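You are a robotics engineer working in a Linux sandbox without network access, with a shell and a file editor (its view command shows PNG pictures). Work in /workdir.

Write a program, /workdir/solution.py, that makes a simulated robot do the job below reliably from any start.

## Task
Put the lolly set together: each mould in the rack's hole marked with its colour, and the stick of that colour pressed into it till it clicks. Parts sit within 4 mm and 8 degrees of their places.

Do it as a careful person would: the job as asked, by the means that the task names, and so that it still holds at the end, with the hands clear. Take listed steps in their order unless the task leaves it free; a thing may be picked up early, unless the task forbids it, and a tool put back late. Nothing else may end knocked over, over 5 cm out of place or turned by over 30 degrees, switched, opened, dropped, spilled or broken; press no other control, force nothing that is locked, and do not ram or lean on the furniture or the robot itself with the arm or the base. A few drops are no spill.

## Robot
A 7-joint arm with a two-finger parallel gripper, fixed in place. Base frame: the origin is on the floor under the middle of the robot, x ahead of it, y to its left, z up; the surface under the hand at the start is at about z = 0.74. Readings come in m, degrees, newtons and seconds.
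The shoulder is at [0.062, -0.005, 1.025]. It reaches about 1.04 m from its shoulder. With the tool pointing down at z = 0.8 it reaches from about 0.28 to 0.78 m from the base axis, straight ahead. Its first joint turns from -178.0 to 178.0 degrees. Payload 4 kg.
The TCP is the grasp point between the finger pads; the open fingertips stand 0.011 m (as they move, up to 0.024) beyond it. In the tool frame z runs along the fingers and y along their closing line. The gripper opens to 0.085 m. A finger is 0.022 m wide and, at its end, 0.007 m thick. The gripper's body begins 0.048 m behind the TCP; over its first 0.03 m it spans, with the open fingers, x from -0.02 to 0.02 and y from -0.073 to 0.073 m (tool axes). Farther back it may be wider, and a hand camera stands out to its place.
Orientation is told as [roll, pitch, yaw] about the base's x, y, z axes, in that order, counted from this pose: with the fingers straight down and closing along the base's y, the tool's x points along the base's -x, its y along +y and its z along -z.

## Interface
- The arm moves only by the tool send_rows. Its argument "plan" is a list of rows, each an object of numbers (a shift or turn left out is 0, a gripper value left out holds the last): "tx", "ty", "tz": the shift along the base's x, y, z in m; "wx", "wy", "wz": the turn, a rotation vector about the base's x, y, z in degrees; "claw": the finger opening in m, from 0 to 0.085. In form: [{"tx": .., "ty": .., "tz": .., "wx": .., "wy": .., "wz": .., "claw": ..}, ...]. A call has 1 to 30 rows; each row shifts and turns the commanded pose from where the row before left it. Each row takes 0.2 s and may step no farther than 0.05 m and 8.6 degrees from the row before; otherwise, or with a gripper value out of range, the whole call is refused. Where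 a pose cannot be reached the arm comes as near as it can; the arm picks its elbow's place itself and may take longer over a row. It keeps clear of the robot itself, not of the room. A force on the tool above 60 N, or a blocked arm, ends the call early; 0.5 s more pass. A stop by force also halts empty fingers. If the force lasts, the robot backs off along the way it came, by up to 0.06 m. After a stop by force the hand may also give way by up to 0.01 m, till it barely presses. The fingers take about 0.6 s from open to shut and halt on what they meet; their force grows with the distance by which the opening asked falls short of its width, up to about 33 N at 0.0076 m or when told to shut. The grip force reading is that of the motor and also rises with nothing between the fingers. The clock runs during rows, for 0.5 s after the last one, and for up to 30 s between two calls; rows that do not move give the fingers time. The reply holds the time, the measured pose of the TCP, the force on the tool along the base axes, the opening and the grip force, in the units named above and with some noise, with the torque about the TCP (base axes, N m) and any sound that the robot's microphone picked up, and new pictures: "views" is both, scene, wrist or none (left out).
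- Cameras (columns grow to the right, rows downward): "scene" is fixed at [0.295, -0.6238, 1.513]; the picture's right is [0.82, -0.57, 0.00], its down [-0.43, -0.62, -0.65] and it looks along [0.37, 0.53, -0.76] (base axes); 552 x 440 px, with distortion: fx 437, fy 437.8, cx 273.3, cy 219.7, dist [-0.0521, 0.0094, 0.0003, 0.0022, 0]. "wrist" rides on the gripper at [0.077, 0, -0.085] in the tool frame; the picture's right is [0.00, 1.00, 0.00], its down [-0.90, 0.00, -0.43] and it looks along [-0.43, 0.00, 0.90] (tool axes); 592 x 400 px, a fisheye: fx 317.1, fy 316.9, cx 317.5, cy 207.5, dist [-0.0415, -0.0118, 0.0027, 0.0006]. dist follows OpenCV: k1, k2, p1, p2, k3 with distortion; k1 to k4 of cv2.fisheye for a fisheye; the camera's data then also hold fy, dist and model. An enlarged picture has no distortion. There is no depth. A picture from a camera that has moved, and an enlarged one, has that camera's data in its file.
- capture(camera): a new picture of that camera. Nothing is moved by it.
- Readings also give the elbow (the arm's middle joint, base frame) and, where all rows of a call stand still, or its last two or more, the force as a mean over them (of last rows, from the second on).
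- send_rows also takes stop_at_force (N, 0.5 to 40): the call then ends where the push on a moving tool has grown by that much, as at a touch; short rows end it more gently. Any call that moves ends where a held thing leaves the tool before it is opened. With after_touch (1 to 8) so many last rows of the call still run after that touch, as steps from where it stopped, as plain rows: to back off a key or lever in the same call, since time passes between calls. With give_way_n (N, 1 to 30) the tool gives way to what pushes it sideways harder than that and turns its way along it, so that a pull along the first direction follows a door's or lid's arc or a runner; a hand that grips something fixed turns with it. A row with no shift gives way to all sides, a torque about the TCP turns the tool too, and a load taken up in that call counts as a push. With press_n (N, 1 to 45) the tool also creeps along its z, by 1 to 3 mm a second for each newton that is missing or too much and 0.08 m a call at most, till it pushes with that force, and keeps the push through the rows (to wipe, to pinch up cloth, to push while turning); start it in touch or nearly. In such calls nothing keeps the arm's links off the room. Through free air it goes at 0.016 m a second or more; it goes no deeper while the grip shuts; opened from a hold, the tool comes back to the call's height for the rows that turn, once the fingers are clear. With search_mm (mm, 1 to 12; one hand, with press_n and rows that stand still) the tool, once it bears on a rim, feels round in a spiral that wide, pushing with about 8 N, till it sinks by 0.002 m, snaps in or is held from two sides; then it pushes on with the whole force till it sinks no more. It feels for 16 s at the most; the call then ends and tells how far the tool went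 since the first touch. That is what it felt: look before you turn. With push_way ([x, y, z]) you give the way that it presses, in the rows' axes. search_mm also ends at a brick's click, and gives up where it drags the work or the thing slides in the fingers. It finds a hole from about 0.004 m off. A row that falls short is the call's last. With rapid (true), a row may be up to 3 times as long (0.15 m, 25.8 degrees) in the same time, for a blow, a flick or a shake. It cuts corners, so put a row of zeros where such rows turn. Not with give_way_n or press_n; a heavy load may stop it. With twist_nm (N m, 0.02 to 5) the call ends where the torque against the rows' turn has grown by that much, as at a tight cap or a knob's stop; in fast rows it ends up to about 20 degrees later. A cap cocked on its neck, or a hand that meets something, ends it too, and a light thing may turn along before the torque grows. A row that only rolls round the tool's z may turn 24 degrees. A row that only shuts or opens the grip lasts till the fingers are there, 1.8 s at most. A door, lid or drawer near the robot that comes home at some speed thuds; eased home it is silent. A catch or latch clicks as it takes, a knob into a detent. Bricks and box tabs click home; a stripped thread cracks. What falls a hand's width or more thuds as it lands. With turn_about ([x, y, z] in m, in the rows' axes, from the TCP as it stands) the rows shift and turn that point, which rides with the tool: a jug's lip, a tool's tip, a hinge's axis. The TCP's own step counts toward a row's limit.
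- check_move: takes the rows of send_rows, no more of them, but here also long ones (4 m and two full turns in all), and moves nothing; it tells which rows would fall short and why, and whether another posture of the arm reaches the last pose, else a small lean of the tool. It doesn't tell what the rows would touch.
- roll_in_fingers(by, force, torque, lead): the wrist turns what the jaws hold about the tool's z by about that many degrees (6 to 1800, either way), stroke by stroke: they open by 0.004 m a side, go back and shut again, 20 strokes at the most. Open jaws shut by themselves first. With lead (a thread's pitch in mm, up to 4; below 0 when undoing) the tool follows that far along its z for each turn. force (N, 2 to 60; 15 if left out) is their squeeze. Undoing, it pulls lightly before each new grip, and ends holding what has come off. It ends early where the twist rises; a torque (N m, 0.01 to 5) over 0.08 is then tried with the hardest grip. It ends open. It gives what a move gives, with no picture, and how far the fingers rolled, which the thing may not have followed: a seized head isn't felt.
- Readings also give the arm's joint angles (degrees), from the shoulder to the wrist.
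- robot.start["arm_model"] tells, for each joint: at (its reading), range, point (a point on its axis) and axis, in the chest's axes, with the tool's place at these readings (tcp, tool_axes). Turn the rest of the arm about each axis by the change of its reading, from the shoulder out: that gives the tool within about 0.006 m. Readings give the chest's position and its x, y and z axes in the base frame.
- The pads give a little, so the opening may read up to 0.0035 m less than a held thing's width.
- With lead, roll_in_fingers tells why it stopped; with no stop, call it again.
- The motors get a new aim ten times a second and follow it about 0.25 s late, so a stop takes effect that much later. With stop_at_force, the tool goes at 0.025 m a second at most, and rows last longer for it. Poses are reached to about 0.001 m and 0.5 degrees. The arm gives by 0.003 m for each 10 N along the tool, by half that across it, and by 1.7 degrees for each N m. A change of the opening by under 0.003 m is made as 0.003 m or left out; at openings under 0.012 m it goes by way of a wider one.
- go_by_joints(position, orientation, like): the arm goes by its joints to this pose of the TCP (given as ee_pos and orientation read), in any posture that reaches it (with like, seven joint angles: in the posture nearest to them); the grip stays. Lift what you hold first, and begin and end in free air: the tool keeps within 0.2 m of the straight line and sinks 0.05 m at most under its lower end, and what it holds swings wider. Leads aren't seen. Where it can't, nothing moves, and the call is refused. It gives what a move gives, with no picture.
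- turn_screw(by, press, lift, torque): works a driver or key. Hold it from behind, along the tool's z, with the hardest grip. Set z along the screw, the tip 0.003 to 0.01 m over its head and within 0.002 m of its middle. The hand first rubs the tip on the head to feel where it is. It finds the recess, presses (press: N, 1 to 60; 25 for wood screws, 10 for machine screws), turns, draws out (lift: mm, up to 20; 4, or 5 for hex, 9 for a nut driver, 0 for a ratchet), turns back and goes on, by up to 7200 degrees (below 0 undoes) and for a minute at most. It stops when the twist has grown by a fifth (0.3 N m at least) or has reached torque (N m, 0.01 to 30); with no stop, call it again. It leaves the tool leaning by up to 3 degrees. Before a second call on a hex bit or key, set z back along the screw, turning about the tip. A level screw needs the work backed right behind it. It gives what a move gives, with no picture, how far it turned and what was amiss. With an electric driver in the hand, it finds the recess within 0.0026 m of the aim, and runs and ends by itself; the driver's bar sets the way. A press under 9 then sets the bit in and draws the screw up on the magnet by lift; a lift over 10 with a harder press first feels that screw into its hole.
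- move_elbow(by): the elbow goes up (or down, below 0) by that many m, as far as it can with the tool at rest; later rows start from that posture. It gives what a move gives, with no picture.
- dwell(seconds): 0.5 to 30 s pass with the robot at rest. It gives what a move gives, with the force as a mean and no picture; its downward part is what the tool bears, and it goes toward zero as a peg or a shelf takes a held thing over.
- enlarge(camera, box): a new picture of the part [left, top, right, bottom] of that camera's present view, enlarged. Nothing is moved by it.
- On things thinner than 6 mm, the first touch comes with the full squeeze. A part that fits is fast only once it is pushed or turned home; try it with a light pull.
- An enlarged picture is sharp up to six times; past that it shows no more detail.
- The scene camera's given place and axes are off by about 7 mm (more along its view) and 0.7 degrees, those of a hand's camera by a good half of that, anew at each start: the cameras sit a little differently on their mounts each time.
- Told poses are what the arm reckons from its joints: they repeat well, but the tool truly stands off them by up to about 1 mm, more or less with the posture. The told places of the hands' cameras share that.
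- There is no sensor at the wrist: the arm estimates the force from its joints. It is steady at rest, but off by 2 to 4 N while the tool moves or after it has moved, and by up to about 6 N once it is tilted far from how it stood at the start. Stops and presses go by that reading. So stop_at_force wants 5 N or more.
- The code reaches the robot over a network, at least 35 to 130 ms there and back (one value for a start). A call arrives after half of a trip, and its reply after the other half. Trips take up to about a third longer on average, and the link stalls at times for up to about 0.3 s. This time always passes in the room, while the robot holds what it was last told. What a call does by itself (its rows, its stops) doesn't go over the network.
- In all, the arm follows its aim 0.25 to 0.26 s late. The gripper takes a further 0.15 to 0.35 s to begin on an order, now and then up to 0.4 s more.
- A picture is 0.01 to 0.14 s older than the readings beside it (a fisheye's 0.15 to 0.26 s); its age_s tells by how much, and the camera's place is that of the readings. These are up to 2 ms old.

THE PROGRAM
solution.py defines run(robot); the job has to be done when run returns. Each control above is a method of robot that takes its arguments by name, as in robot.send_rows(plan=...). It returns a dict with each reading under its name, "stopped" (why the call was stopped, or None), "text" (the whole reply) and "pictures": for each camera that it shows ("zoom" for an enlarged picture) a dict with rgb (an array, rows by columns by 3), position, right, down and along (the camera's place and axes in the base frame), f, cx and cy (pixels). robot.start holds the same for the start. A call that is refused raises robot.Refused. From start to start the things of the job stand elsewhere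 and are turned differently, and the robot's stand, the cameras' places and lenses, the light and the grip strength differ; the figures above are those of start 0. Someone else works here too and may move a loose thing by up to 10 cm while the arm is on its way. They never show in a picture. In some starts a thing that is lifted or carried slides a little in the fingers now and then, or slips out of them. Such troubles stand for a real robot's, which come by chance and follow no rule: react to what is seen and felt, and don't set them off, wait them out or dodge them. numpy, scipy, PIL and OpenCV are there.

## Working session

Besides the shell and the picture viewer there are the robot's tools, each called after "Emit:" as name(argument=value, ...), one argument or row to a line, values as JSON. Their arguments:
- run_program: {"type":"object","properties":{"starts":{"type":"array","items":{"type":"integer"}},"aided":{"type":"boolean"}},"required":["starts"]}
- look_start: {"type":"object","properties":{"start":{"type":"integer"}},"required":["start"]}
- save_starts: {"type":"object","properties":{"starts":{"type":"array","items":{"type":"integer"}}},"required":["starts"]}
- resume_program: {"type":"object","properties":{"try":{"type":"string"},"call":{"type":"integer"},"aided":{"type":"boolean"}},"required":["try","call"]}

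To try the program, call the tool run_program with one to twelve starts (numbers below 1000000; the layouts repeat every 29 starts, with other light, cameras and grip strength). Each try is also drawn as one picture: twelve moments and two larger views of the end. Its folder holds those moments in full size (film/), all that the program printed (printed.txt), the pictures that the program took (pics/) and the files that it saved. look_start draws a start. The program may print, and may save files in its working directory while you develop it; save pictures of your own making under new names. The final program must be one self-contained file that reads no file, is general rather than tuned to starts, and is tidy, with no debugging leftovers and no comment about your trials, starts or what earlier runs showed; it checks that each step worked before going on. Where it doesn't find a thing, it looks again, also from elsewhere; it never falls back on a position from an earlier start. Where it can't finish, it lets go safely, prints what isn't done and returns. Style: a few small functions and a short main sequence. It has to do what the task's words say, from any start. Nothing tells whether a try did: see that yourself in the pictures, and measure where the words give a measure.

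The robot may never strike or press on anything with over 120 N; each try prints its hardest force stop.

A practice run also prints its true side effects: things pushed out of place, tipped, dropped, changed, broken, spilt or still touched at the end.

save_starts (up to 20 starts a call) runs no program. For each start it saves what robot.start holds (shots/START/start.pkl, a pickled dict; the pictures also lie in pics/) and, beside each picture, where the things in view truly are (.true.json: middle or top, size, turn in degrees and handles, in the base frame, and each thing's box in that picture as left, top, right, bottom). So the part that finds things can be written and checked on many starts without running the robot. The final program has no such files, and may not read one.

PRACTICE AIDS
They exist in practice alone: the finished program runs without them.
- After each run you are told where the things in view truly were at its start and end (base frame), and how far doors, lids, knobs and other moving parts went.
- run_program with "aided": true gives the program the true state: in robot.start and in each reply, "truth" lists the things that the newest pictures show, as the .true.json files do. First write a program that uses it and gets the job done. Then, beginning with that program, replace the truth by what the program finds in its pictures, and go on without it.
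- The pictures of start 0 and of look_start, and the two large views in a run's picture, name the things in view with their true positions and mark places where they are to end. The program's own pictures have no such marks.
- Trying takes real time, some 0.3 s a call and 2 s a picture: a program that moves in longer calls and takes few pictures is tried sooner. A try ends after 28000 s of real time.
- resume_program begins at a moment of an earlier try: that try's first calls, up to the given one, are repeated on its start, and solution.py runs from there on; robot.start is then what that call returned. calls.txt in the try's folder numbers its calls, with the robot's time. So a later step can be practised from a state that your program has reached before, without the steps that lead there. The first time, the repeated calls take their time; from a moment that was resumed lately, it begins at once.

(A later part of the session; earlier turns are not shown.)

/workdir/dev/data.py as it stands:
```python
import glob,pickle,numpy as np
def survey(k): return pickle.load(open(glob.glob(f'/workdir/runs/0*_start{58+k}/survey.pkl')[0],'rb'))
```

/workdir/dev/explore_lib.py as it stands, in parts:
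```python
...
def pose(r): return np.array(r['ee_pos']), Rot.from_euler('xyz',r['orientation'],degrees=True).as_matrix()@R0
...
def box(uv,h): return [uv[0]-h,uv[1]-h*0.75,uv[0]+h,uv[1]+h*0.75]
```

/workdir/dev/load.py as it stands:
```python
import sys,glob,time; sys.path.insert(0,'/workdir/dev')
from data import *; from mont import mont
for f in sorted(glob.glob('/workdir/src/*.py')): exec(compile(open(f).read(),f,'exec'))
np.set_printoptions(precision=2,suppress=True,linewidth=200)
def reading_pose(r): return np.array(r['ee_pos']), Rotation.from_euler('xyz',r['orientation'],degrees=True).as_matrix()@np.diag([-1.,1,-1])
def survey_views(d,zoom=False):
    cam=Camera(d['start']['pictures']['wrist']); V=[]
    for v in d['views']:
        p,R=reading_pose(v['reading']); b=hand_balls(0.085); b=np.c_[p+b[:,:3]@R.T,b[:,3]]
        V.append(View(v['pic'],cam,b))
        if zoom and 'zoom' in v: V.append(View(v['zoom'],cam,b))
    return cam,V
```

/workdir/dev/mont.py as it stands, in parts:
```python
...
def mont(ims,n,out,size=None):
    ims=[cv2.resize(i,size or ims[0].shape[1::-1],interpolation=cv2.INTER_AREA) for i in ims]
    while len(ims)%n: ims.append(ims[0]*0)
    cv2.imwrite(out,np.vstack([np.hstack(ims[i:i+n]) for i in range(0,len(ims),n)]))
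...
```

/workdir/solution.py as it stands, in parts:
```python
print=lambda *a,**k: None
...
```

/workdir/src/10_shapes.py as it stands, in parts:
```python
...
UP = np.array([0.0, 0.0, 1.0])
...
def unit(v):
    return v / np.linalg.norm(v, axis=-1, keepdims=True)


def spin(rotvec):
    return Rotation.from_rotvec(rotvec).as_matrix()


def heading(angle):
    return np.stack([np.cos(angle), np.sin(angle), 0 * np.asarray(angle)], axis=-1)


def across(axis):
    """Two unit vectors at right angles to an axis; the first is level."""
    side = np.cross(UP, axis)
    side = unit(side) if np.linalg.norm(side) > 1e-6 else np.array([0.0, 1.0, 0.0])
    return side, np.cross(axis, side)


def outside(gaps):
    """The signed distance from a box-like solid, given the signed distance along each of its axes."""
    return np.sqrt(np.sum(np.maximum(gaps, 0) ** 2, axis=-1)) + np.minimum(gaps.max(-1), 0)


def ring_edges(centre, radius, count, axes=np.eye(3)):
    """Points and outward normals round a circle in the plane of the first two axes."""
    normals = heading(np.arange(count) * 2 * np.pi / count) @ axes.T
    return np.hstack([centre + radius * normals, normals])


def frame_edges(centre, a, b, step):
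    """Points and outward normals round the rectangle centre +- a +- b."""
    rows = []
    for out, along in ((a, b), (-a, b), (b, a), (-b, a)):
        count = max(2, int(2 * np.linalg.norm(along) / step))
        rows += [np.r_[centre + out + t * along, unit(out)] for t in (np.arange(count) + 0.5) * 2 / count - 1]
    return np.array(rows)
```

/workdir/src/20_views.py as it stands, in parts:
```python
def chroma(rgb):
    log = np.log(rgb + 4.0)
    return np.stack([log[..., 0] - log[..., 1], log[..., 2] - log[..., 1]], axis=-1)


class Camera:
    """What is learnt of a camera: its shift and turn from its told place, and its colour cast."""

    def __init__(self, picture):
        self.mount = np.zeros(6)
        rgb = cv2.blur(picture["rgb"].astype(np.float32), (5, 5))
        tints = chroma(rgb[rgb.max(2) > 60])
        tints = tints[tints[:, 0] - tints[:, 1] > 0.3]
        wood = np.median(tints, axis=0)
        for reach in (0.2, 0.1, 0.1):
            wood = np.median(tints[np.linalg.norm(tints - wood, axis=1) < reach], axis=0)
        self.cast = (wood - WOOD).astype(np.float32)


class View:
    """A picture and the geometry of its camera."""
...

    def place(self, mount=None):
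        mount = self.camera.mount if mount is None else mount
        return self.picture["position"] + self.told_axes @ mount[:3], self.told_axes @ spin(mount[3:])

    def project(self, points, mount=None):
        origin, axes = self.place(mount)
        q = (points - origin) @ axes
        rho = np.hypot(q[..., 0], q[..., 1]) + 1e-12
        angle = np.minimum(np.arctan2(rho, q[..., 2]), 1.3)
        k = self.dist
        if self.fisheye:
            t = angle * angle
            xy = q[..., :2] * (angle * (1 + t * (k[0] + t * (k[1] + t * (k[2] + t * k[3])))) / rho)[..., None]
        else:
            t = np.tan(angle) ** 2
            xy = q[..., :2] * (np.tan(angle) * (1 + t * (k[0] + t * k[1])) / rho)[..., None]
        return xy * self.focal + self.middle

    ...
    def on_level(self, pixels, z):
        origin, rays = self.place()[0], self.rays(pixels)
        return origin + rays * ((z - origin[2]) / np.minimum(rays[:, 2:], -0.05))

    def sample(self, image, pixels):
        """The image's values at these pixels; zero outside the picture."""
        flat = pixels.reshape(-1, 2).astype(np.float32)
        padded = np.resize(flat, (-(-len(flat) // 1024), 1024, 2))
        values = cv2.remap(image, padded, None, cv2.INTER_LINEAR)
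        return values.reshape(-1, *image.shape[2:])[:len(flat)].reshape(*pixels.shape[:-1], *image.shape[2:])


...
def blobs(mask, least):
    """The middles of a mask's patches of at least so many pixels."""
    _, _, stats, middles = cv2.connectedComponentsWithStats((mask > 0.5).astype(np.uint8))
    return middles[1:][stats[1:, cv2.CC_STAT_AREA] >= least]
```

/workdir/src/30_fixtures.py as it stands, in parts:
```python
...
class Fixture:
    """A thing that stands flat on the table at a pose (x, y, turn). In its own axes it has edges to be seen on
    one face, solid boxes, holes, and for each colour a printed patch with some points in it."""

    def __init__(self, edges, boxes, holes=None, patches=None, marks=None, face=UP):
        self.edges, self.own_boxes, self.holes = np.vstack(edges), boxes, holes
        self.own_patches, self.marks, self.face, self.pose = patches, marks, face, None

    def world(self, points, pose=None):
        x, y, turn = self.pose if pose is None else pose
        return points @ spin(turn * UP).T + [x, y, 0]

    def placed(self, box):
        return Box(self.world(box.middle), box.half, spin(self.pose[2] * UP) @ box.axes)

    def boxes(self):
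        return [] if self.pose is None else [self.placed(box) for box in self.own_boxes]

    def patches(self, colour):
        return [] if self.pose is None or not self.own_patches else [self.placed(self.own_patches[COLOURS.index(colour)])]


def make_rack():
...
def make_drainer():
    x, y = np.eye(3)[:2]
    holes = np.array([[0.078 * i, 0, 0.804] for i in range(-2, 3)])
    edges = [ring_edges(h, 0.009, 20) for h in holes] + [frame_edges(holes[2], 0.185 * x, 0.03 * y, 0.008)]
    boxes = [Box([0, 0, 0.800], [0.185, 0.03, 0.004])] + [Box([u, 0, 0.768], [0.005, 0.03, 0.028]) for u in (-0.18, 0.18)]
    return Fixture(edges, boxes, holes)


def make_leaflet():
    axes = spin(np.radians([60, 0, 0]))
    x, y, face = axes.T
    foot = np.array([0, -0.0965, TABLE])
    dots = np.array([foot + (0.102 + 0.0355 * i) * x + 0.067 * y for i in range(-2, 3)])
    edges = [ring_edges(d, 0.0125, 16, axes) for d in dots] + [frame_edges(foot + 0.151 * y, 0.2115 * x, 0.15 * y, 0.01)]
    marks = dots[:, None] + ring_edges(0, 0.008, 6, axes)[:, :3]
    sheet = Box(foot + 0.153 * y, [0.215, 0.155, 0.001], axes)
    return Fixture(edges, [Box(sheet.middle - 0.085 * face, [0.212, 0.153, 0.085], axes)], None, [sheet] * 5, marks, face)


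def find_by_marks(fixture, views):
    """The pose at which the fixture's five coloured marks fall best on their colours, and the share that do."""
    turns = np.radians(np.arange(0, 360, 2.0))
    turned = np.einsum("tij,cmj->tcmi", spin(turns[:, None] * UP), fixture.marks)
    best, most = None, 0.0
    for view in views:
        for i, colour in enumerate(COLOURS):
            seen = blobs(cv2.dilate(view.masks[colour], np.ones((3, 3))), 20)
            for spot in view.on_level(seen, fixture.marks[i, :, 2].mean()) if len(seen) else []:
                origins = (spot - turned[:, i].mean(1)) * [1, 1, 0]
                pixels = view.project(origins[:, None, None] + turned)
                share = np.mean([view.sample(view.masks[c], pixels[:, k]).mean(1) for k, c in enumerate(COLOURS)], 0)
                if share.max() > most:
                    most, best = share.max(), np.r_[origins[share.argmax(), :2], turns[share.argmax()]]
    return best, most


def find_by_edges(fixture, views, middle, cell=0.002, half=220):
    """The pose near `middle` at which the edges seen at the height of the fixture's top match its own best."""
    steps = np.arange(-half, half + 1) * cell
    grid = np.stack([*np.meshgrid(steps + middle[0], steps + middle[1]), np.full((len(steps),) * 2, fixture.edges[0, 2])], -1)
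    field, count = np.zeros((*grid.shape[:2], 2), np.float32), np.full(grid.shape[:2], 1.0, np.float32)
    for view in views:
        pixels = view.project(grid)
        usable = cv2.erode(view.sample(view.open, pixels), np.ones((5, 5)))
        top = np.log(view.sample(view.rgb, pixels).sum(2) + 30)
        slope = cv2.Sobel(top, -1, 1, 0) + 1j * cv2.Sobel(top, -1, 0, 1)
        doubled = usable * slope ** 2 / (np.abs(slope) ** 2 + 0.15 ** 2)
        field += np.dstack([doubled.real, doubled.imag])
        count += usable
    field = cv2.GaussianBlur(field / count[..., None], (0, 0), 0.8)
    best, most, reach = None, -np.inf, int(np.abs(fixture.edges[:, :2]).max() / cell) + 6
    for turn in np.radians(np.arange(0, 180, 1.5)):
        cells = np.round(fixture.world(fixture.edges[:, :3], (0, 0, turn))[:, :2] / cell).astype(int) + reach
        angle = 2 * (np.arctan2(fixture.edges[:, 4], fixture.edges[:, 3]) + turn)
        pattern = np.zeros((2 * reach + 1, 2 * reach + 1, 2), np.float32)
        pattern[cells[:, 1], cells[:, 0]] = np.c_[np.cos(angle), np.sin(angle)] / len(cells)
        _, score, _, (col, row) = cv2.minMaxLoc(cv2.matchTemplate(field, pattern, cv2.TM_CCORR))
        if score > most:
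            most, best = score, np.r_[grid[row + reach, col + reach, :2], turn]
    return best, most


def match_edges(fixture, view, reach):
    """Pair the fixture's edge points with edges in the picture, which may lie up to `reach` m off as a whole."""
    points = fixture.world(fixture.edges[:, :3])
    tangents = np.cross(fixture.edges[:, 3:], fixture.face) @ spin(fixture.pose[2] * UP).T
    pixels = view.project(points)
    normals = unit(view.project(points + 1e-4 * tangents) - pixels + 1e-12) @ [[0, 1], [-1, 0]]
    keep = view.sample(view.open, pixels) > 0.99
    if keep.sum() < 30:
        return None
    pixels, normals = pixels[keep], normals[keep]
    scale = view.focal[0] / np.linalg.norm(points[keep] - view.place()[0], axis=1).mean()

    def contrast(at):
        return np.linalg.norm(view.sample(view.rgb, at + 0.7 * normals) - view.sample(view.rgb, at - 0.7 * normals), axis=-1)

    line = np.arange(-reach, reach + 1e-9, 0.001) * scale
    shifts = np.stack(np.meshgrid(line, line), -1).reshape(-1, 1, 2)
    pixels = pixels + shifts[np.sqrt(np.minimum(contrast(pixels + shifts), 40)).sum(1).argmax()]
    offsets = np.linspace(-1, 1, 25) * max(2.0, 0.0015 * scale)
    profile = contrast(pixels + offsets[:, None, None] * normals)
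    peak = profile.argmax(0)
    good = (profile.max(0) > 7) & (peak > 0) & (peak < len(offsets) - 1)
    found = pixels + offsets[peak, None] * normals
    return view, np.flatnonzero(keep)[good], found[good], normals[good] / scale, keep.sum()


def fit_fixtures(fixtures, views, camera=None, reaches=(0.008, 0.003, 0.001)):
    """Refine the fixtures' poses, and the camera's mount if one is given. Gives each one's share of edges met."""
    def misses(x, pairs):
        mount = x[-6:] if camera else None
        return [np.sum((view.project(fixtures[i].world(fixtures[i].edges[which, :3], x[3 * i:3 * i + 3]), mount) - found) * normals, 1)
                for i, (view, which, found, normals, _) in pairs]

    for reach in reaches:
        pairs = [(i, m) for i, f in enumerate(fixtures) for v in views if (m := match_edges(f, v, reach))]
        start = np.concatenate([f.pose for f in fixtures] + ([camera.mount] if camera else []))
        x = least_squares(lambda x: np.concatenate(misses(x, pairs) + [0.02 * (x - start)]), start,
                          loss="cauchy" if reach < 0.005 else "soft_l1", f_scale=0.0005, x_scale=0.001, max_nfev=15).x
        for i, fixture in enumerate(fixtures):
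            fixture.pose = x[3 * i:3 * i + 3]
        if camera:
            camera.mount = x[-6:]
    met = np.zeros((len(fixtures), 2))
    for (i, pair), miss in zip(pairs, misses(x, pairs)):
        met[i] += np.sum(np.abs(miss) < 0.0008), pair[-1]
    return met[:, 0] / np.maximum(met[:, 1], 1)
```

View /workdir/dev/a.png

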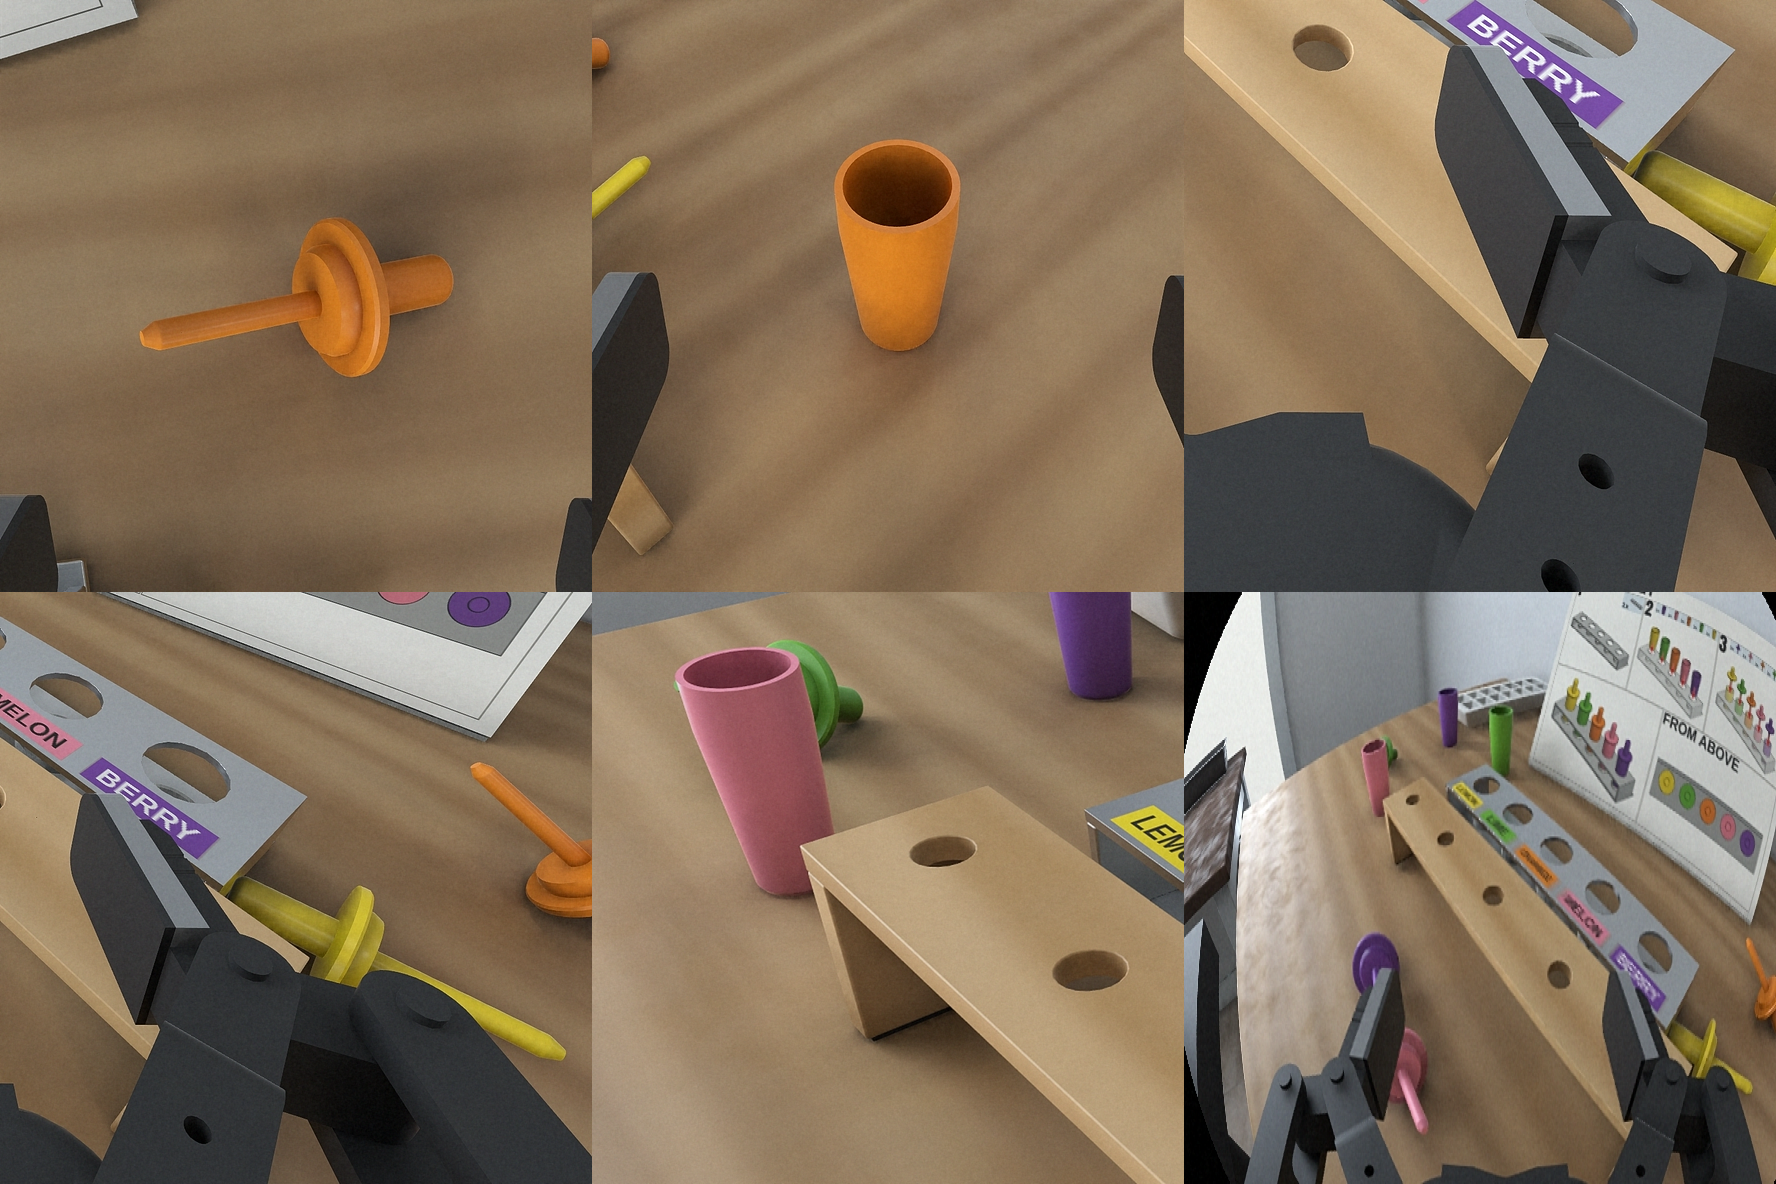

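```bash
cd /workdir; cat > src/40_parts.py <<'E'
# Convex pieces as (place along the axis, radius). The axis points the way that is down in the finished set.
PROFILES = {
    "mould": [[(-0.039, 0.0195), (0.037, 0.0150), (0.039, 0.013)]],
    "stick": [[(-0.049, 0.007), (-0.047, 0.009), (-0.013, 0.009)], [(-0.013, 0.0235), (-0.009, 0.0235)],
              [(-0.009, 0.0165), (-0.004, 0.0165), (-0.001, 0.0145)], [(-0.001, 0.004), (0.045, 0.004), (0.049, 0.002)]],
}


class Part:
    """A mould or a stick at one pose."""

    def __init__(self, colour, kind, centre, axis):
        self.colour, self.kind, self.centre, self.axis = colour, kind, np.array(centre, float), unit(np.array(axis, float))
        self.name = f"{colour} {kind}"

    def at(self, centre, axis):
        return Part(self.colour, self.kind, centre, axis)

    def rings(self, count=32):
        """For each convex piece, the points on its circles."""
        circle = heading(np.arange(count) * 2 * np.pi / count)[:, :2] @ np.array(across(self.axis))
        return [np.vstack([self.centre + s * self.axis + r * circle for s, r in piece]) for piece in PROFILES[self.kind]]

    def distance(self, points):
        along = (points - self.centre) @ self.axis
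        off = np.sqrt(np.maximum(np.sum((points - self.centre) ** 2, axis=-1) - along ** 2, 0))
        return np.min([outside(np.stack([np.maximum(s[0] - along, along - s[-1]), off - np.interp(along, s, r)], -1))
                       for s, r in (np.transpose(piece) for piece in PROFILES[self.kind])], axis=0)

    def resting(self):
        """The same, raised or lowered till it touches the table."""
        return self.at(self.centre + (TABLE - np.vstack(self.rings())[:, 2].min()) * UP, self.axis)


class Window:
    """The square of a view round a point, redrawn in cells of one size: where it shows a colour, and where that
    tells something about a part there."""

    def __init__(self, view, middle, colour, fixtures, twin=None, cell=0.001, reach=0.07):
        self.origin, self.cell, self.half = view.place()[0], cell, int(reach / cell)
        self.range = np.linalg.norm(middle - self.origin)
        self.axes = np.column_stack([*across(unit(middle - self.origin)), unit(middle - self.origin)])
        steps = np.arange(-self.half, self.half + 1) * cell
        grid = middle + np.stack(np.meshgrid(steps, steps), -1) @ self.axes[:, :2].T
        pixels, rays = view.project(grid), unit(grid - self.origin)
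        self.seen = np.clip(3 * view.sample(view.masks[colour], pixels) - 1, 0, 1)
        hidden = np.any([view.sample(view.masks[c], pixels) > 0.5 for c in COLOURS if c != colour]
                        + [box.hit(self.origin, rays) < self.range for f in fixtures for box in f.boxes()], axis=0)
        shared = self.draw(twin) > 0 if twin else np.zeros_like(hidden)
        for patch in (p for f in fixtures for p in f.patches(colour)):
            shared |= np.isfinite(patch.hit(self.origin, rays))
        hidden, shared = (cv2.dilate(m.astype(np.float32), np.ones((2 * round(0.002 / cell) + 1,) * 2)) for m in (hidden, shared))
        self.weight = view.sample(view.open, pixels) * (1 - self.seen * shared) * (1 - (1 - self.seen) * hidden)
        self.sharpness = min(1.0, view.focal[0] / self.range / 1500)

    def cells(self, points):
        q = (points - self.origin) @ self.axes
        return q[..., :2] / np.maximum(q[..., 2:], 0.01) * (self.range / self.cell) + self.half

    def draw(self, part, fine=4):
        size = 2 * self.half + 1
        image = np.zeros((size * fine, size * fine), np.uint8)
        for ring in part.rings():
            corners = np.round(((self.cells(ring) + 0.5) * fine - 0.5) * 16).astype(np.int32)
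            cv2.fillConvexPoly(image, cv2.convexHull(corners), 255, shift=4)
        return cv2.resize(image, (size, size), interpolation=cv2.INTER_AREA).astype(np.float32) / 255


def windows_on(views, middle, colour, fixtures, twin=None, most=5, **sizes):
    """Windows on a point from the nearest views that have it in sight."""
    around = middle + 0.025 * np.vstack([np.eye(3), -np.eye(3)])
    worth = [v.sample(v.open, v.project(around)).mean() * v.focal[0] / np.linalg.norm(middle - v.place()[0]) for v in views]
    return [Window(views[i], middle, colour, fixtures, twin, **sizes) for i in np.argsort(worth)[::-1][:most] if worth[i] > 200]


def agreement(part, windows):
    """How well the part's outline matches its colour in the windows (0 to 1), and how much of it they could show."""
    both = either = shown = 0.0
    for window in windows:
        drawn = window.draw(part)
        near = cv2.dilate(drawn, np.ones((2 * round(0.006 / window.cell) + 1,) * 2))
        both += np.sum(window.weight * np.minimum(drawn, window.seen))
        either += np.sum(window.weight * np.maximum(drawn, window.seen * near))
        shown += np.sum(window.weight * drawn) / max(drawn.sum(), 1)
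    return both / max(either, 1), shown


def refine(part, windows, shift_doubt, turn_doubt, axes=np.eye(3), steps=8):
    """Fit a part's outline to the windows. The doubts tell how far it may be expected off, along and about `axes`."""
    basis = np.zeros((6, 5))
    basis[:3, :3], basis[3:, 3:] = 0.001 * np.eye(3), 0.025 * np.column_stack(across(part.axis))
    prior = np.vstack([axes.T @ basis[:3] / np.c_[shift_doubt], axes.T @ basis[3:] / np.radians(np.c_[turn_doubt])])

    def posed(x):
        return part.at(part.centre + basis[:3] @ x, spin(basis[3:] @ x) @ part.axis)

    def misses(x, blur):
        trial = posed(x)
        images = [w.sharpness * cv2.GaussianBlur(w.weight * (w.draw(trial) - w.seen), (0, 0), blur)[::2, ::2] for w in windows]
        return np.concatenate([image.ravel() for image in images] + [prior @ x])

    x = np.zeros(5)
    for blur in np.linspace(3, 1.3, steps):
        miss = misses(x, blur)
        slopes = np.column_stack([(misses(x + 0.3 * blur * e, blur) - misses(x - 0.3 * blur * e, blur)) / (0.6 * blur) for e in np.eye(5)])
        x -= np.clip(np.linalg.solve(slopes.T @ slopes + 0.02 * np.eye(5), slopes.T @ miss), -2 * blur, 2 * blur)
    return posed(x)


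def attitudes(colour, spot):
    """The ways in which a part may stand or lie at a spot on the table or the drainer."""
    def rested(kind, axis):
        return Part(colour, kind, spot, axis).resting()

    ways = [rested("mould", -UP), Part(colour, "stick", [*spot[:2], 0.801], -UP)]
    for level in heading(np.radians(np.arange(0, 360, 15))):
        ways += [rested("stick", level + slope * UP) for slope in (0.47, 0.1, -0.38)] + [rested("mould", level - 0.06 * UP)]
    return ways


def search(colour, spot, windows):
    """For each kind, the pose near a spot that explains most of the colour in the windows, with that gain."""
    line = np.arange(-0.04, 0.0401, 0.002)
    shifts = np.stack([*np.meshgrid(line, line), np.zeros((len(line),) * 2)], -1)
    gains = [np.pad(w.weight * (2 * w.seen - 1), 24) for w in windows]
    moves = [(w.cells(spot + shifts) - w.half + 24).astype(np.float32) for w in windows]
    best = {}
    for part in attitudes(colour, spot):
        gain = sum(cv2.remap(cv2.matchTemplate(g, w.draw(part, 2), cv2.TM_CCORR), m, None, cv2.INTER_LINEAR)
                   for w, g, m in zip(windows, gains, moves))
        if gain.max() > best.get(part.kind, (0,))[0]:
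            best[part.kind] = gain.max(), part.at(part.centre + shifts.reshape(-1, 3)[gain.argmax()], part.axis)
    return sorted(best.values(), key=lambda pair: -pair[0])


def settle(part, windows):
    """Refine a part that rests on something."""
    tilt = 1.0 if part.kind == "mould" else 8.0
    return refine(part, windows, [0.02, 0.02, 0.0015], [tilt, tilt, 30])


def colour_spots(colour, views, fixtures):
    """The places above the table where the views show a colour that no print explains, the most seen first."""
    spots = []
    for view in views:
        seen = blobs(view.masks[colour] * view.open, 25)
        if len(seen):
            origin, rays = view.place()[0], view.rays(seen)
            printed = np.any([np.isfinite(p.hit(origin, rays)) for f in fixtures for p in f.patches(colour)], axis=0)
            spots += [s for s in view.on_level(seen, 0.772)[~printed] if np.hypot(*s[:2]) < 1.15 and np.linalg.norm(s - origin) < 0.8]
    spots, middles = np.reshape(spots, (-1, 3)), []
    while len(spots):
        near = np.linalg.norm(spots[:, None] - spots, axis=-1) < 0.025
        middles.append(spots[near[near.sum(1).argmax()]].mean(0))
        spots = spots[np.linalg.norm(spots - middles[-1], axis=1) > 0.03]
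    return middles


def find_parts(colour, views, fixtures, kinds, twin=None):
    """Those of the wanted kinds of one colour that the views show. `twin` is the other part of it, if known."""
    best = None
    for spot in colour_spots(colour, views, fixtures)[:8]:
        windows = windows_on(views, spot, colour, fixtures, twin, cell=0.002, reach=0.1)
        for gain, part in search(colour, spot, windows)[:1] if windows else []:
            if part.kind in kinds and (best is None or gain > best[0]):
                best = gain, part
    if best is None:
        return []
    windows = windows_on(views, best[1].centre, colour, fixtures, twin)
    part = settle(best[1], windows)
    part.match = agreement(part, windows)
    return [part] + (find_parts(colour, views, fixtures, [k for k in kinds if k != part.kind], part) if len(kinds) > 1 else [])
E
cat > dev/t3.py <<'E'
from load import *
import os
def fixtures(k,zoom=False):
    d=survey(k); T=d['truth']; cam,V=survey_views(d,zoom); rack,dr,lf=make_rack(),make_drainer(),make_leaflet()
    W=[v for v in V if v.fisheye]; f=f'/tmp/fx{k}.pkl'
    if os.path.exists(f): rack.pose,dr.pose,cam.mount=pickle.load(open(f,'rb'))
    else:
        rack.pose,s1=find_by_marks(rack,W); fit_fixtures([rack],W,cam)
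        dr.pose,s2=find_by_edges(dr,W,rack.pose[:2]*0.85); fit_fixtures([rack,dr],survey_views(d,True)[1][:0]+V,cam,(0.008,0.004,0.002,0.001))
        pickle.dump((rack.pose,dr.pose,cam.mount),open(f,'wb'))
    t=T['leaflet']; lf.pose=np.r_[t['centre'][:2],np.radians(t['yaw'])]
    if heading(lf.pose[2]+np.pi/2)[:2]@lf.pose[:2]<0: lf.pose[2]+=np.pi
    return d,cam,V,[rack,dr,lf]
def one(k):
    d,cam,V,F=fixtures(k); T=d['truth']; t0=time.time(); out=[]; E=[]; P=[]
    for c in COLOURS:
        ps=find_parts(c,V,F,['mould','stick'])
        if len(ps)<2: out.append(f'MISSING {c}')
        for p in ps:
            t=T.get(f'{c} lolly {p.kind}'); P.append((c,p.kind,p.centre,p.axis))
            if t is None: out.append(f'notruth {p.name} {p.centre}'); continue
            e=(p.centre-t['centre'])*1e3; ti=np.degrees(np.arccos(-p.axis[2]))-t['tilt']; E.append(np.r_[e,ti,p.match,p.kind=='stick'])
            if np.abs(e).max()>2.5 or abs(ti)>4 or p.match[0]<0.7: out.append(f'{p.name} {e.round(1)} {ti:.0f} ({t["tilt"]}) {np.round(p.match,2)}')
    pickle.dump(([f.pose for f in F],P,T),open(f'/workdir/dev/layouts/{k}.pkl','wb'))
    return f'{k} {time.time()-t0:.0f}s '+'; '.join(out),E
if __name__=='__main__':
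    from multiprocessing import Pool
    cv2.setNumThreads(1); A=[]
    for l,E in Pool(2).imap(one,[int(a) for a in sys.argv[1:]] or range(29)): print(l); A+=E
    A=np.array(A)
    for s in (0,1): B=A[A[:,-1]==s]; print(np.median(B,0),np.median(np.abs(B-np.median(B,0)),0)*1.48)
E
mkdir -p dev/layouts; OMP_NUM_THREADS=1 python3 dev/t3.py 0 2 5 8
```

```text
0 16s 
2 18s 
5 15s yellow mould [-3.1  1.7 -0.8] 1 (0) [0.94 2.  ]; green mould [-3.1  1.6 -0.4] 1 (0) [0.93 3.64]; green stick [-3.   2.   1.1] 1 (115) [0.91 1.28]; pink mould [-3.7  0.3  0.4] 0 (0) [0.96 2.23]; purple mould [-3.3  1.2 -0. ] 0 (0) [0.93 4.95]
8 18s 
[-0.69  0.18 -0.12  0.35  0.94  2.32  0.  ] [1.04 0.77 0.49 0.2  0.02 1.68 0.  ]
[-0.32  0.25 -0.14  1.01  0.9   3.26  1.  ] [0.66 1.38 0.42 0.5  0.04 1.09 0.  ]
```

```bash
cd /workdir; rm -f /tmp/fx*.pkl; python3 - <<'E'
s=open('dev/t3.py').read()
s=s.replace("d=survey(k); T=d['truth']; cam,V=survey_views(d,zoom);","d=survey(k); T=d['truth']; cam,V=survey_views(d,True);")
s=s.replace("survey_views(d,True)[1][:0]+V","V").replace("return d,cam,V,[rack,dr,lf]","return d,cam,V if zoom else W,[rack,dr,lf]")
open('dev/t3.py','w').write(s)
E
OMP_NUM_THREADS=1 python3 dev/t3.py
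```

```text
0 12s 
1 17s orange stick [ 1.  -1.4 -0. ] -6 (7) [0.95 1.94]
2 19s 
3 19s pink stick [ 2.9  0.3 -0.4] -0 (115) [0.9  1.99]
4 16s green mould [-2.6  0.8 -0.5] 1 (0) [0.96 2.  ]
5 17s yellow mould [-3.3  1.8 -1. ] 1 (0) [0.94 2.  ]; green mould [-3.1  1.8 -0.5] 1 (0) [0.93 3.64]; green stick [-3.1  2.2  1. ] 1 (115) [0.91 1.28]; pink mould [-3.8  0.4  0.3] 0 (0) [0.96 2.23]; purple mould [-3.3  1.3 -0.1] 0 (0) [0.93 4.95]
6 17s 
7 18s orange mould [ 3.   0.  -0.1] 0 (0) [0.94 1.  ]; orange stick [ 3.1 -0.2  0. ] -1 (115) [0.85 0.76]; pink stick [ 2.9 -0.3  0.5] 1 (115) [0.83 1.  ]; purple stick [ 2.6 -0.1  0.7] -1 (115) [0.95 1.77]
8 17s 
9 21s orange stick [ 2.3 -1.6  0. ] 5 (115) [0.77 1.83]
10 17s 
11 16s 
12 15s 
13 18s 
14 18s 
15 16s 
16 17s 
17 26s 
18 17s 
19 16s 
20 19s purple stick [-0.8  0.5  1. ] 8 (115) [0.82 0.66]
21 12s 
22 15s 
23 16s 
24 18s pink stick [ 1.1 -0.1  0.8] 4 (115) [0.9  1.28]
25 16s 
26 21s 
27 13s yellow stick [ 7.6 10.8  1.1] 0 (115) [0.85 0.07]
28 19s 
[-0.18  0.19 -0.27  0.29  0.94  3.29  0.  ] [0.9  0.67 0.41 0.22 0.02 1.63 0.  ]
[ 0.1   0.1  -0.23  1.19  0.89  3.14  1.  ] [1.08 0.75 0.49 0.91 0.05 1.63 0.  ]
```

```bash
cd /workdir; cat > dev/z.py <<'E'
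from t3 import *
ims=[]
for k in (0,5,7,4,3,9):
    d,cam,V,F=fixtures(k); p,R=reading_pose(d['views'][1]['reading'])
    v=V[1]; im=np.mean([x.picture['rgb'] for x in V],0); im=np.clip(im*1.6,0,255).astype(np.uint8)[...,::-1]; im=cv2.resize(im,None,fx=3,fy=3,interpolation=cv2.INTER_CUBIC)
    for s in (-1,1):
        for x in (-.011,.011):
            for y in (0,.007):
                for z in (.011,-.027):
                    u=(v.project(p+R@[x,s*(.0425+y),z])+.5)*3-.5; cv2.circle(im,(int(round(u[0])),int(round(u[1]))),2,(0,0,255),-1)
    ims.append(np.hstack([im[600:1000,420:720],im[600:1000,1180:1480]])); print(cam.mount[:3]*1e3,np.degrees(cam.mount[3:]),d['views'][1]['reading']['gripper_width'])
mont(ims,3,'dev/a.png')
E
python3 dev/z.py
```

```text
[-0.63  3.17  5.33] [-0.03  0.05 -0.21] 0.0851
[2.98 3.56 6.23] [ 0.03 -0.2   0.04] 0.0852
[-3.57 -2.29  3.31] [-0.19 -0.1   0.4 ] 0.0851
[ 2.66 -1.88  1.72] [-0.11 -0.22  0.27] 0.0851
[-3.99 -1.91 -2.17] [-0.12  0.33  0.28] 0.0853
[-3.43 -1.37  2.51] [-0.41  0.12 -0.  ] 0.0853
```

View /workdir/dev/a.png

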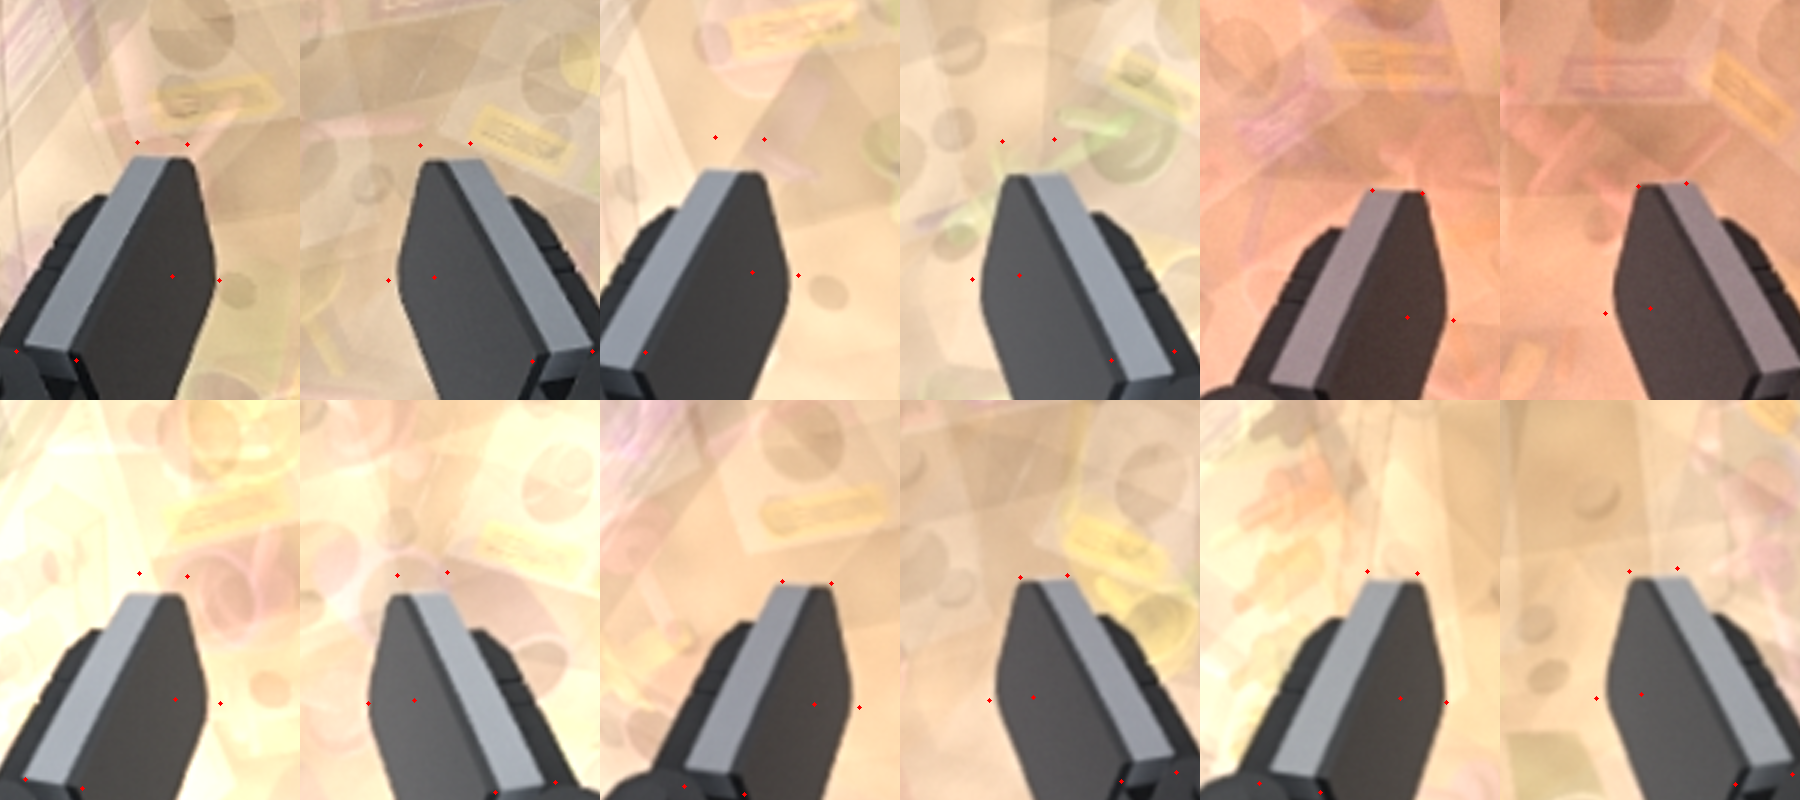

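```bash
cd /workdir; python3 - <<'E'
s=open('src/10_shapes.py').read()
s=s[:s.index('def ring_edges')]+'''def ring_edges(centre, radius, count, axes=np.eye(3)):
    """Points and tangents round a circle in the plane of the first two axes."""
    angles = np.arange(count) * 2 * np.pi / count
    return np.hstack([centre + radius * heading(angles) @ axes.T, heading(angles + np.pi / 2) @ axes.T])


def line_edges(corners, step):
    """Points and tangents along the straight lines from corner to corner."""
    rows = []
    for a, b in zip(corners, corners[1:]):
        count = max(2, int(np.linalg.norm(b - a) / step))
        rows += [np.r_[a + t * (b - a), unit(b - a)] for t in (np.arange(count) + 0.5) / count]
    return np.array(rows)


def frame_edges(centre, a, b, step):
    return line_edges(centre + np.array([a + b, a - b, -a - b, b - a, a + b]), step)
'''
open('src/10_shapes.py','w').write(s)
s=open('src/20_views.py').read()
s=s.replace('''        return self.picture["position"] + self.told_axes @ mount[:3], self.told_axes @ spin(mount[3:])
''','''        axes = self.told_axes @ spin(mount[3:])
        return self.picture["position"] + self.told_axes @ (mount[:3] + FINGERTIPS) - axes @ FINGERTIPS, axes
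''').replace('''def chroma(rgb):''','''FINGERTIPS = np.array([0.0, 0.022, 0.116])  # in the hand camera's axes


def chroma(rgb):''').replace("its shift and turn from its told place,","its shift from its told place, its turn about the fingertips,")
open('src/20_views.py','w').write(s)
s=open('src/30_fixtures.py').read()
s=s.replace('''In its own axes it has edges to be seen on
    one face, solid''','''In its own axes it has edges to be seen,
    solid''').replace("marks=None, face=UP):","marks=None):").replace("self.marks, self.face, self.pose = patches, marks, face, None","self.marks, self.pose = patches, marks, None").replace("[sheet] * 5, marks, face)","[sheet] * 5, marks)")
s=s.replace("angle = 2 * (np.arctan2(fixture.edges[:, 4], fixture.edges[:, 3]) + turn)","angle = 2 * (np.arctan2(fixture.edges[:, 4], fixture.edges[:, 3]) + turn) + np.pi")
s=s.replace("np.cross(fixture.edges[:, 3:], fixture.face) @ spin","fixture.edges[:, 3:] @ spin")
s=s.replace('''def find_by_marks''','''def make_finger(side):
    """The outline of an open finger's end as the hand camera sees it, in the tool's axes."""
    lines = [[(11, 49.5, 0), (11, 49.5, 9.5)], [(11, 49, 10), (11, 43.5, 10)], [(9, 42.5, 10), (-9, 42.5, 10)], [(-11, 42.5, 8), (-11, 42.5, -20)]]
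    finger = Fixture([line_edges(0.001 * np.array(line) * [1, side, 1], 0.0008) for line in lines], [])
    finger.pose = np.zeros(3)
    return finger


def find_by_marks''')
s=s[:s.index('def fit_fixtures')]+'''def fit_fixtures(fixtures, views, reaches=(0.008, 0.003, 0.001), poses=True, shift=False, turn=False):
    """Refine the fixtures' poses, the camera's shift or its turn. Gives each fixture's share of edges met."""
    camera = views[0].camera
    free = np.repeat([poses] * len(fixtures) + [shift, turn], 3)

    def misses(step):
        x = start.copy()
        x[free] += step
        for fixture, pose in zip(fixtures, x.reshape(-1, 3)):
            fixture.pose = pose
        camera.mount = x[-6:]
        return [np.sum((view.project(fixtures[i].world(fixtures[i].edges[which, :3])) - found) * normals, 1)
                for i, (view, which, found, normals, _) in pairs]

    for reach in reaches:
        pairs = [(i, m) for i, f in enumerate(fixtures) for v in views if (m := match_edges(f, v, reach))]
        start = np.concatenate([f.pose for f in fixtures] + [camera.mount])
        left = misses(least_squares(lambda step: np.concatenate(misses(step) + [0.02 * step]), np.zeros(free.sum()),
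                                    loss="cauchy" if reach < 0.005 else "soft_l1", f_scale=0.0005, x_scale=0.001, max_nfev=20).x)
    met = np.zeros((len(fixtures), 2))
    for (i, pair), miss in zip(pairs, left):
        met[i] += np.sum(np.abs(miss) < 0.0008), pair[-1]
    return met[:, 0] / np.maximum(met[:, 1], 1)


def fit_fingers(views, tcp, axes):
    """Find the hand camera's shift from the open fingers. The last view was taken with the tool at this pose."""
    last = views[-1].picture
    picture = {**last, **{k: np.dot(last[k], axes) for k in ("right", "down", "along")},
               "position": (last["position"] - tcp) @ axes, "rgb": np.mean([v.picture["rgb"] for v in views], axis=0)}
    return fit_fixtures([make_finger(-1), make_finger(1)], [View(picture, views[-1].camera)], (0.012, 0.005, 0.002, 0.001), poses=False, shift=True)
'''
open('src/30_fixtures.py','w').write(s)
s=open('src/20_views.py').read()
s=s.replace('''    def place(self, mount=None):
        mount = self.camera.mount if mount is None else mount
''','''    def place(self):
        mount = self.camera.mount
''').replace("def project(self, points, mount=None):\n        origin, axes = self.place(mount)","def project(self, points):\n        origin, axes = self.place()")
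open('src/20_views.py','w').write(s)
s=open('src/30_fixtures.py').read()
open('src/30_fixtures.py','w').write(s)
E
cat > dev/t4.py <<'E'
from load import *
def one(k):
    d=survey(k); T=d['truth']; cam,V=survey_views(d,True); rack,dr=make_rack(),make_drainer(); W=[v for v in V if v.fisheye]
    mf=fit_fingers(W,*reading_pose(d['views'][-1]['reading'])); m0=cam.mount.copy()
    rack.pose,s1=find_by_marks(rack,W); fit_fixtures([rack],W,turn=True)
    dr.pose,s2=find_by_edges(dr,W,rack.pose[:2]*0.85); m=fit_fixtures([rack,dr],V,turn=True)
    R=spin(-np.arctan2(rack.pose[1],rack.pose[0]-.06)*UP)[:2,:2]
    e=np.r_[R@(rack.world(np.array([0,-.003,0]))[:2]-T['lolly rack']['centre'][:2]),R@(dr.pose[:2]-T['stick drainer']['centre'][:2])]*1e3
    pickle.dump((rack.pose,dr.pose,cam.mount),open(f'/tmp/fx{k}.pkl','wb'))
    m2=fit_fixtures([rack,dr],V,(0.001,0.001),turn=True,shift=True)
    e2=np.r_[R@(rack.world(np.array([0,-.003,0]))[:2]-T['lolly rack']['centre'][:2])]*1e3
    return np.r_[k,mf,m,m2,e,e2,(cam.mount-m0)[:3]*1e3]
if __name__=='__main__':
    from multiprocessing import Pool
    cv2.setNumThreads(1); A=np.array(Pool(2).map(one,range(29))); print(A[:14]); print(A.mean(0)); print(A.std(0)); print(A.min(0))
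E
OMP_NUM_THREADS=1 python3 dev/t4.py
```

```text
[[ 0.    0.92  0.91  0.85  0.94  0.85  0.93  0.2  -0.38 -0.3  -0.44  0.17 -0.41 -0.16  0.26  0.44]
 [ 1.    0.91  0.91  0.75  0.8   0.78  0.87 -0.29 -1.06  0.04 -0.41 -0.37 -1.05 -0.16 -0.44  0.91]
 [ 2.    0.92  0.91  0.86  0.94  0.85  0.94 -0.21  0.38 -0.3  -0.09 -0.22  0.44  0.12 -0.51  0.03]
 [ 3.    0.91  0.91  0.74  0.82  0.82  0.87  1.52  0.6   0.73  0.57  1.45  0.67  0.23 -1.37  0.71]
 [ 4.    0.91  0.92  0.75  0.87  0.83  0.92 -1.83  0.37 -1.06  0.52 -1.78  0.08 -1.22 -0.04  0.33]
 [ 5.    0.91  0.92  0.64  0.83  0.79  0.89 -2.95  1.19 -2.42  0.65 -2.87  0.9  -0.34  1.71 -0.79]
 [ 6.    0.91  0.91  0.78  0.87  0.8   0.88 -0.4   0.74 -0.36  0.08 -0.42  0.65 -0.49 -0.35 -0.14]
 [ 7.    0.91  0.89  0.72  0.83  0.77  0.85  1.68  0.35  0.99  0.27  1.69  0.43  0.58 -1.5   0.31]
 [ 8.    0.91  0.91  0.71  0.71  0.73  0.72 -0.41 -1.05 -0.35 -1.13 -0.45 -0.89  0.48  0.49  0.31]
 [ 9.    0.92  0.91  0.7   0.73  0.74  0.87  0.26 -0.4  -0.55 -0.54  0.27 -0.37  0.4  -0.2   0.97]
 [10.    0.91  0.91  0.75  0.86  0.74  0.92  0.74 -0.29  0.25 -0.07  0.63 -0.23  0.   -0.1   0.92]
 [11.    0.91  0.89  0.78  0.86  0.8   0.86 -0.02  0.15  0.22 -0.   -0.04  0.25  0.11 -1.04  0.15]
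 [12.    0.92  0.91  0.77  0.82  0.82  0.88  1.2   0.41  0.47 -0.14  1.14  0.53  0.14 -0.94  0.72]
 [13.    0.92  0.91  0.8   0.85  0.8   0.85 -0.83 -0.25 -1.09  0.04 -0.86 -0.31 -0.24 -0.42  0.12]]
[14.    0.91  0.91  0.77  0.86  0.79  0.89 -0.24 -0.08 -0.41 -0.15 -0.28 -0.11 -0.18 -0.23  0.34]
[8.37 0.01 0.01 0.04 0.06 0.03 0.05 0.99 0.74 0.78 0.63 0.96 0.72 0.42 0.61 0.44]
[ 0.    0.89  0.88  0.64  0.71  0.73  0.72 -2.95 -1.46 -2.42 -1.24 -2.87 -1.52 -1.22 -1.5  -0.79]
```

```bash
cd /workdir; cat > dev/prof.py <<'E'
from t3 import *
import load
def setp(p):
    hr,h1,dt,dr,pl,pr,pc,br,mt,mb,mc=p/1e3
    PROFILES['mould']=[[(-0.039,mt),(0.039-mc,mb),(0.039,mb-mc)]]
    PROFILES['stick']=[[(-0.049,hr-.002),(-0.047,hr),(h1,hr)],[(h1,dr),(h1+dt,dr)],[(h1+dt,pr),(h1+dt+pl-.003,pr),(h1+dt+pl,pc)],[(h1+dt+pl,br),(0.045,br),(0.049,br/2)]]
p=np.array([9,-13,4,23.5,8,16.5,14.5,4,19.5,15,2.])
items=[]
for k in range(0,29):
    d,cam,V,F=fixtures(k,True); Z=[v for v in V if not v.fisheye]
    for c,kind,ce,ax in pickle.load(open(f'dev/layouts/{k}.pkl','rb'))[1]:
        part=Part(c,kind,ce,ax)
        for w in windows_on(Z,ce,c,F,cell=0.0005,reach=0.06):
            m=agreement(part,[w])
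            if m[1]>0.97 and m[0]>0.75 and w.range<0.36: items.append([part,w])
print(len(items),sum(i[0].kind=='stick' for i in items))
rng=np.random.default_rng(0); items=[items[i] for i in rng.permutation(len(items))[:70]]
for it in range(3):
    H=np.zeros((11,11)); g=np.zeros(11)
    for I in items:
        part,w=I; setp(p); part=I[0]=refine(part,[w],[.01,.01,.0003],[.5,.5,30],steps=4)
        def res(q,x):
            setp(q); a,b=across(part.axis); t=part.at(part.centre+np.r_[x[:2],0]*1e-3,part.axis+.02*x[2]*a)
            return cv2.GaussianBlur(w.weight*(w.draw(t)-w.seen),(0,0),1.5)[::2,::2].ravel()
        r=res(p,np.zeros(3)); J=np.array([(res(p+.3*e,np.zeros(3))-res(p-.3*e,np.zeros(3)))/.6 for e in np.eye(11)]).T
        K=np.array([(res(p,.3*e)-res(p,-.3*e))/.6 for e in np.eye(3)]).T; J=J-K@np.linalg.lstsq(K,J,rcond=None)[0]
        H+=J.T@J; g+=J.T@r
    p=p-np.linalg.solve(H+5*np.eye(11),g); print(p)
E
OMP_NUM_THREADS=1 python3 dev/prof.py
```

```text
54 34
[  8.41 -13.56   3.45  23.55   7.4   16.41  14.64   4.07  19.87  14.62   2.25]
[  8.31 -13.74   3.4   23.57   7.01  16.53  14.9    4.06  19.94  14.51   2.2 ]
[  8.3  -13.78   3.41  23.57   6.87  16.59  15.06   4.06  19.95  14.48   2.18]
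```

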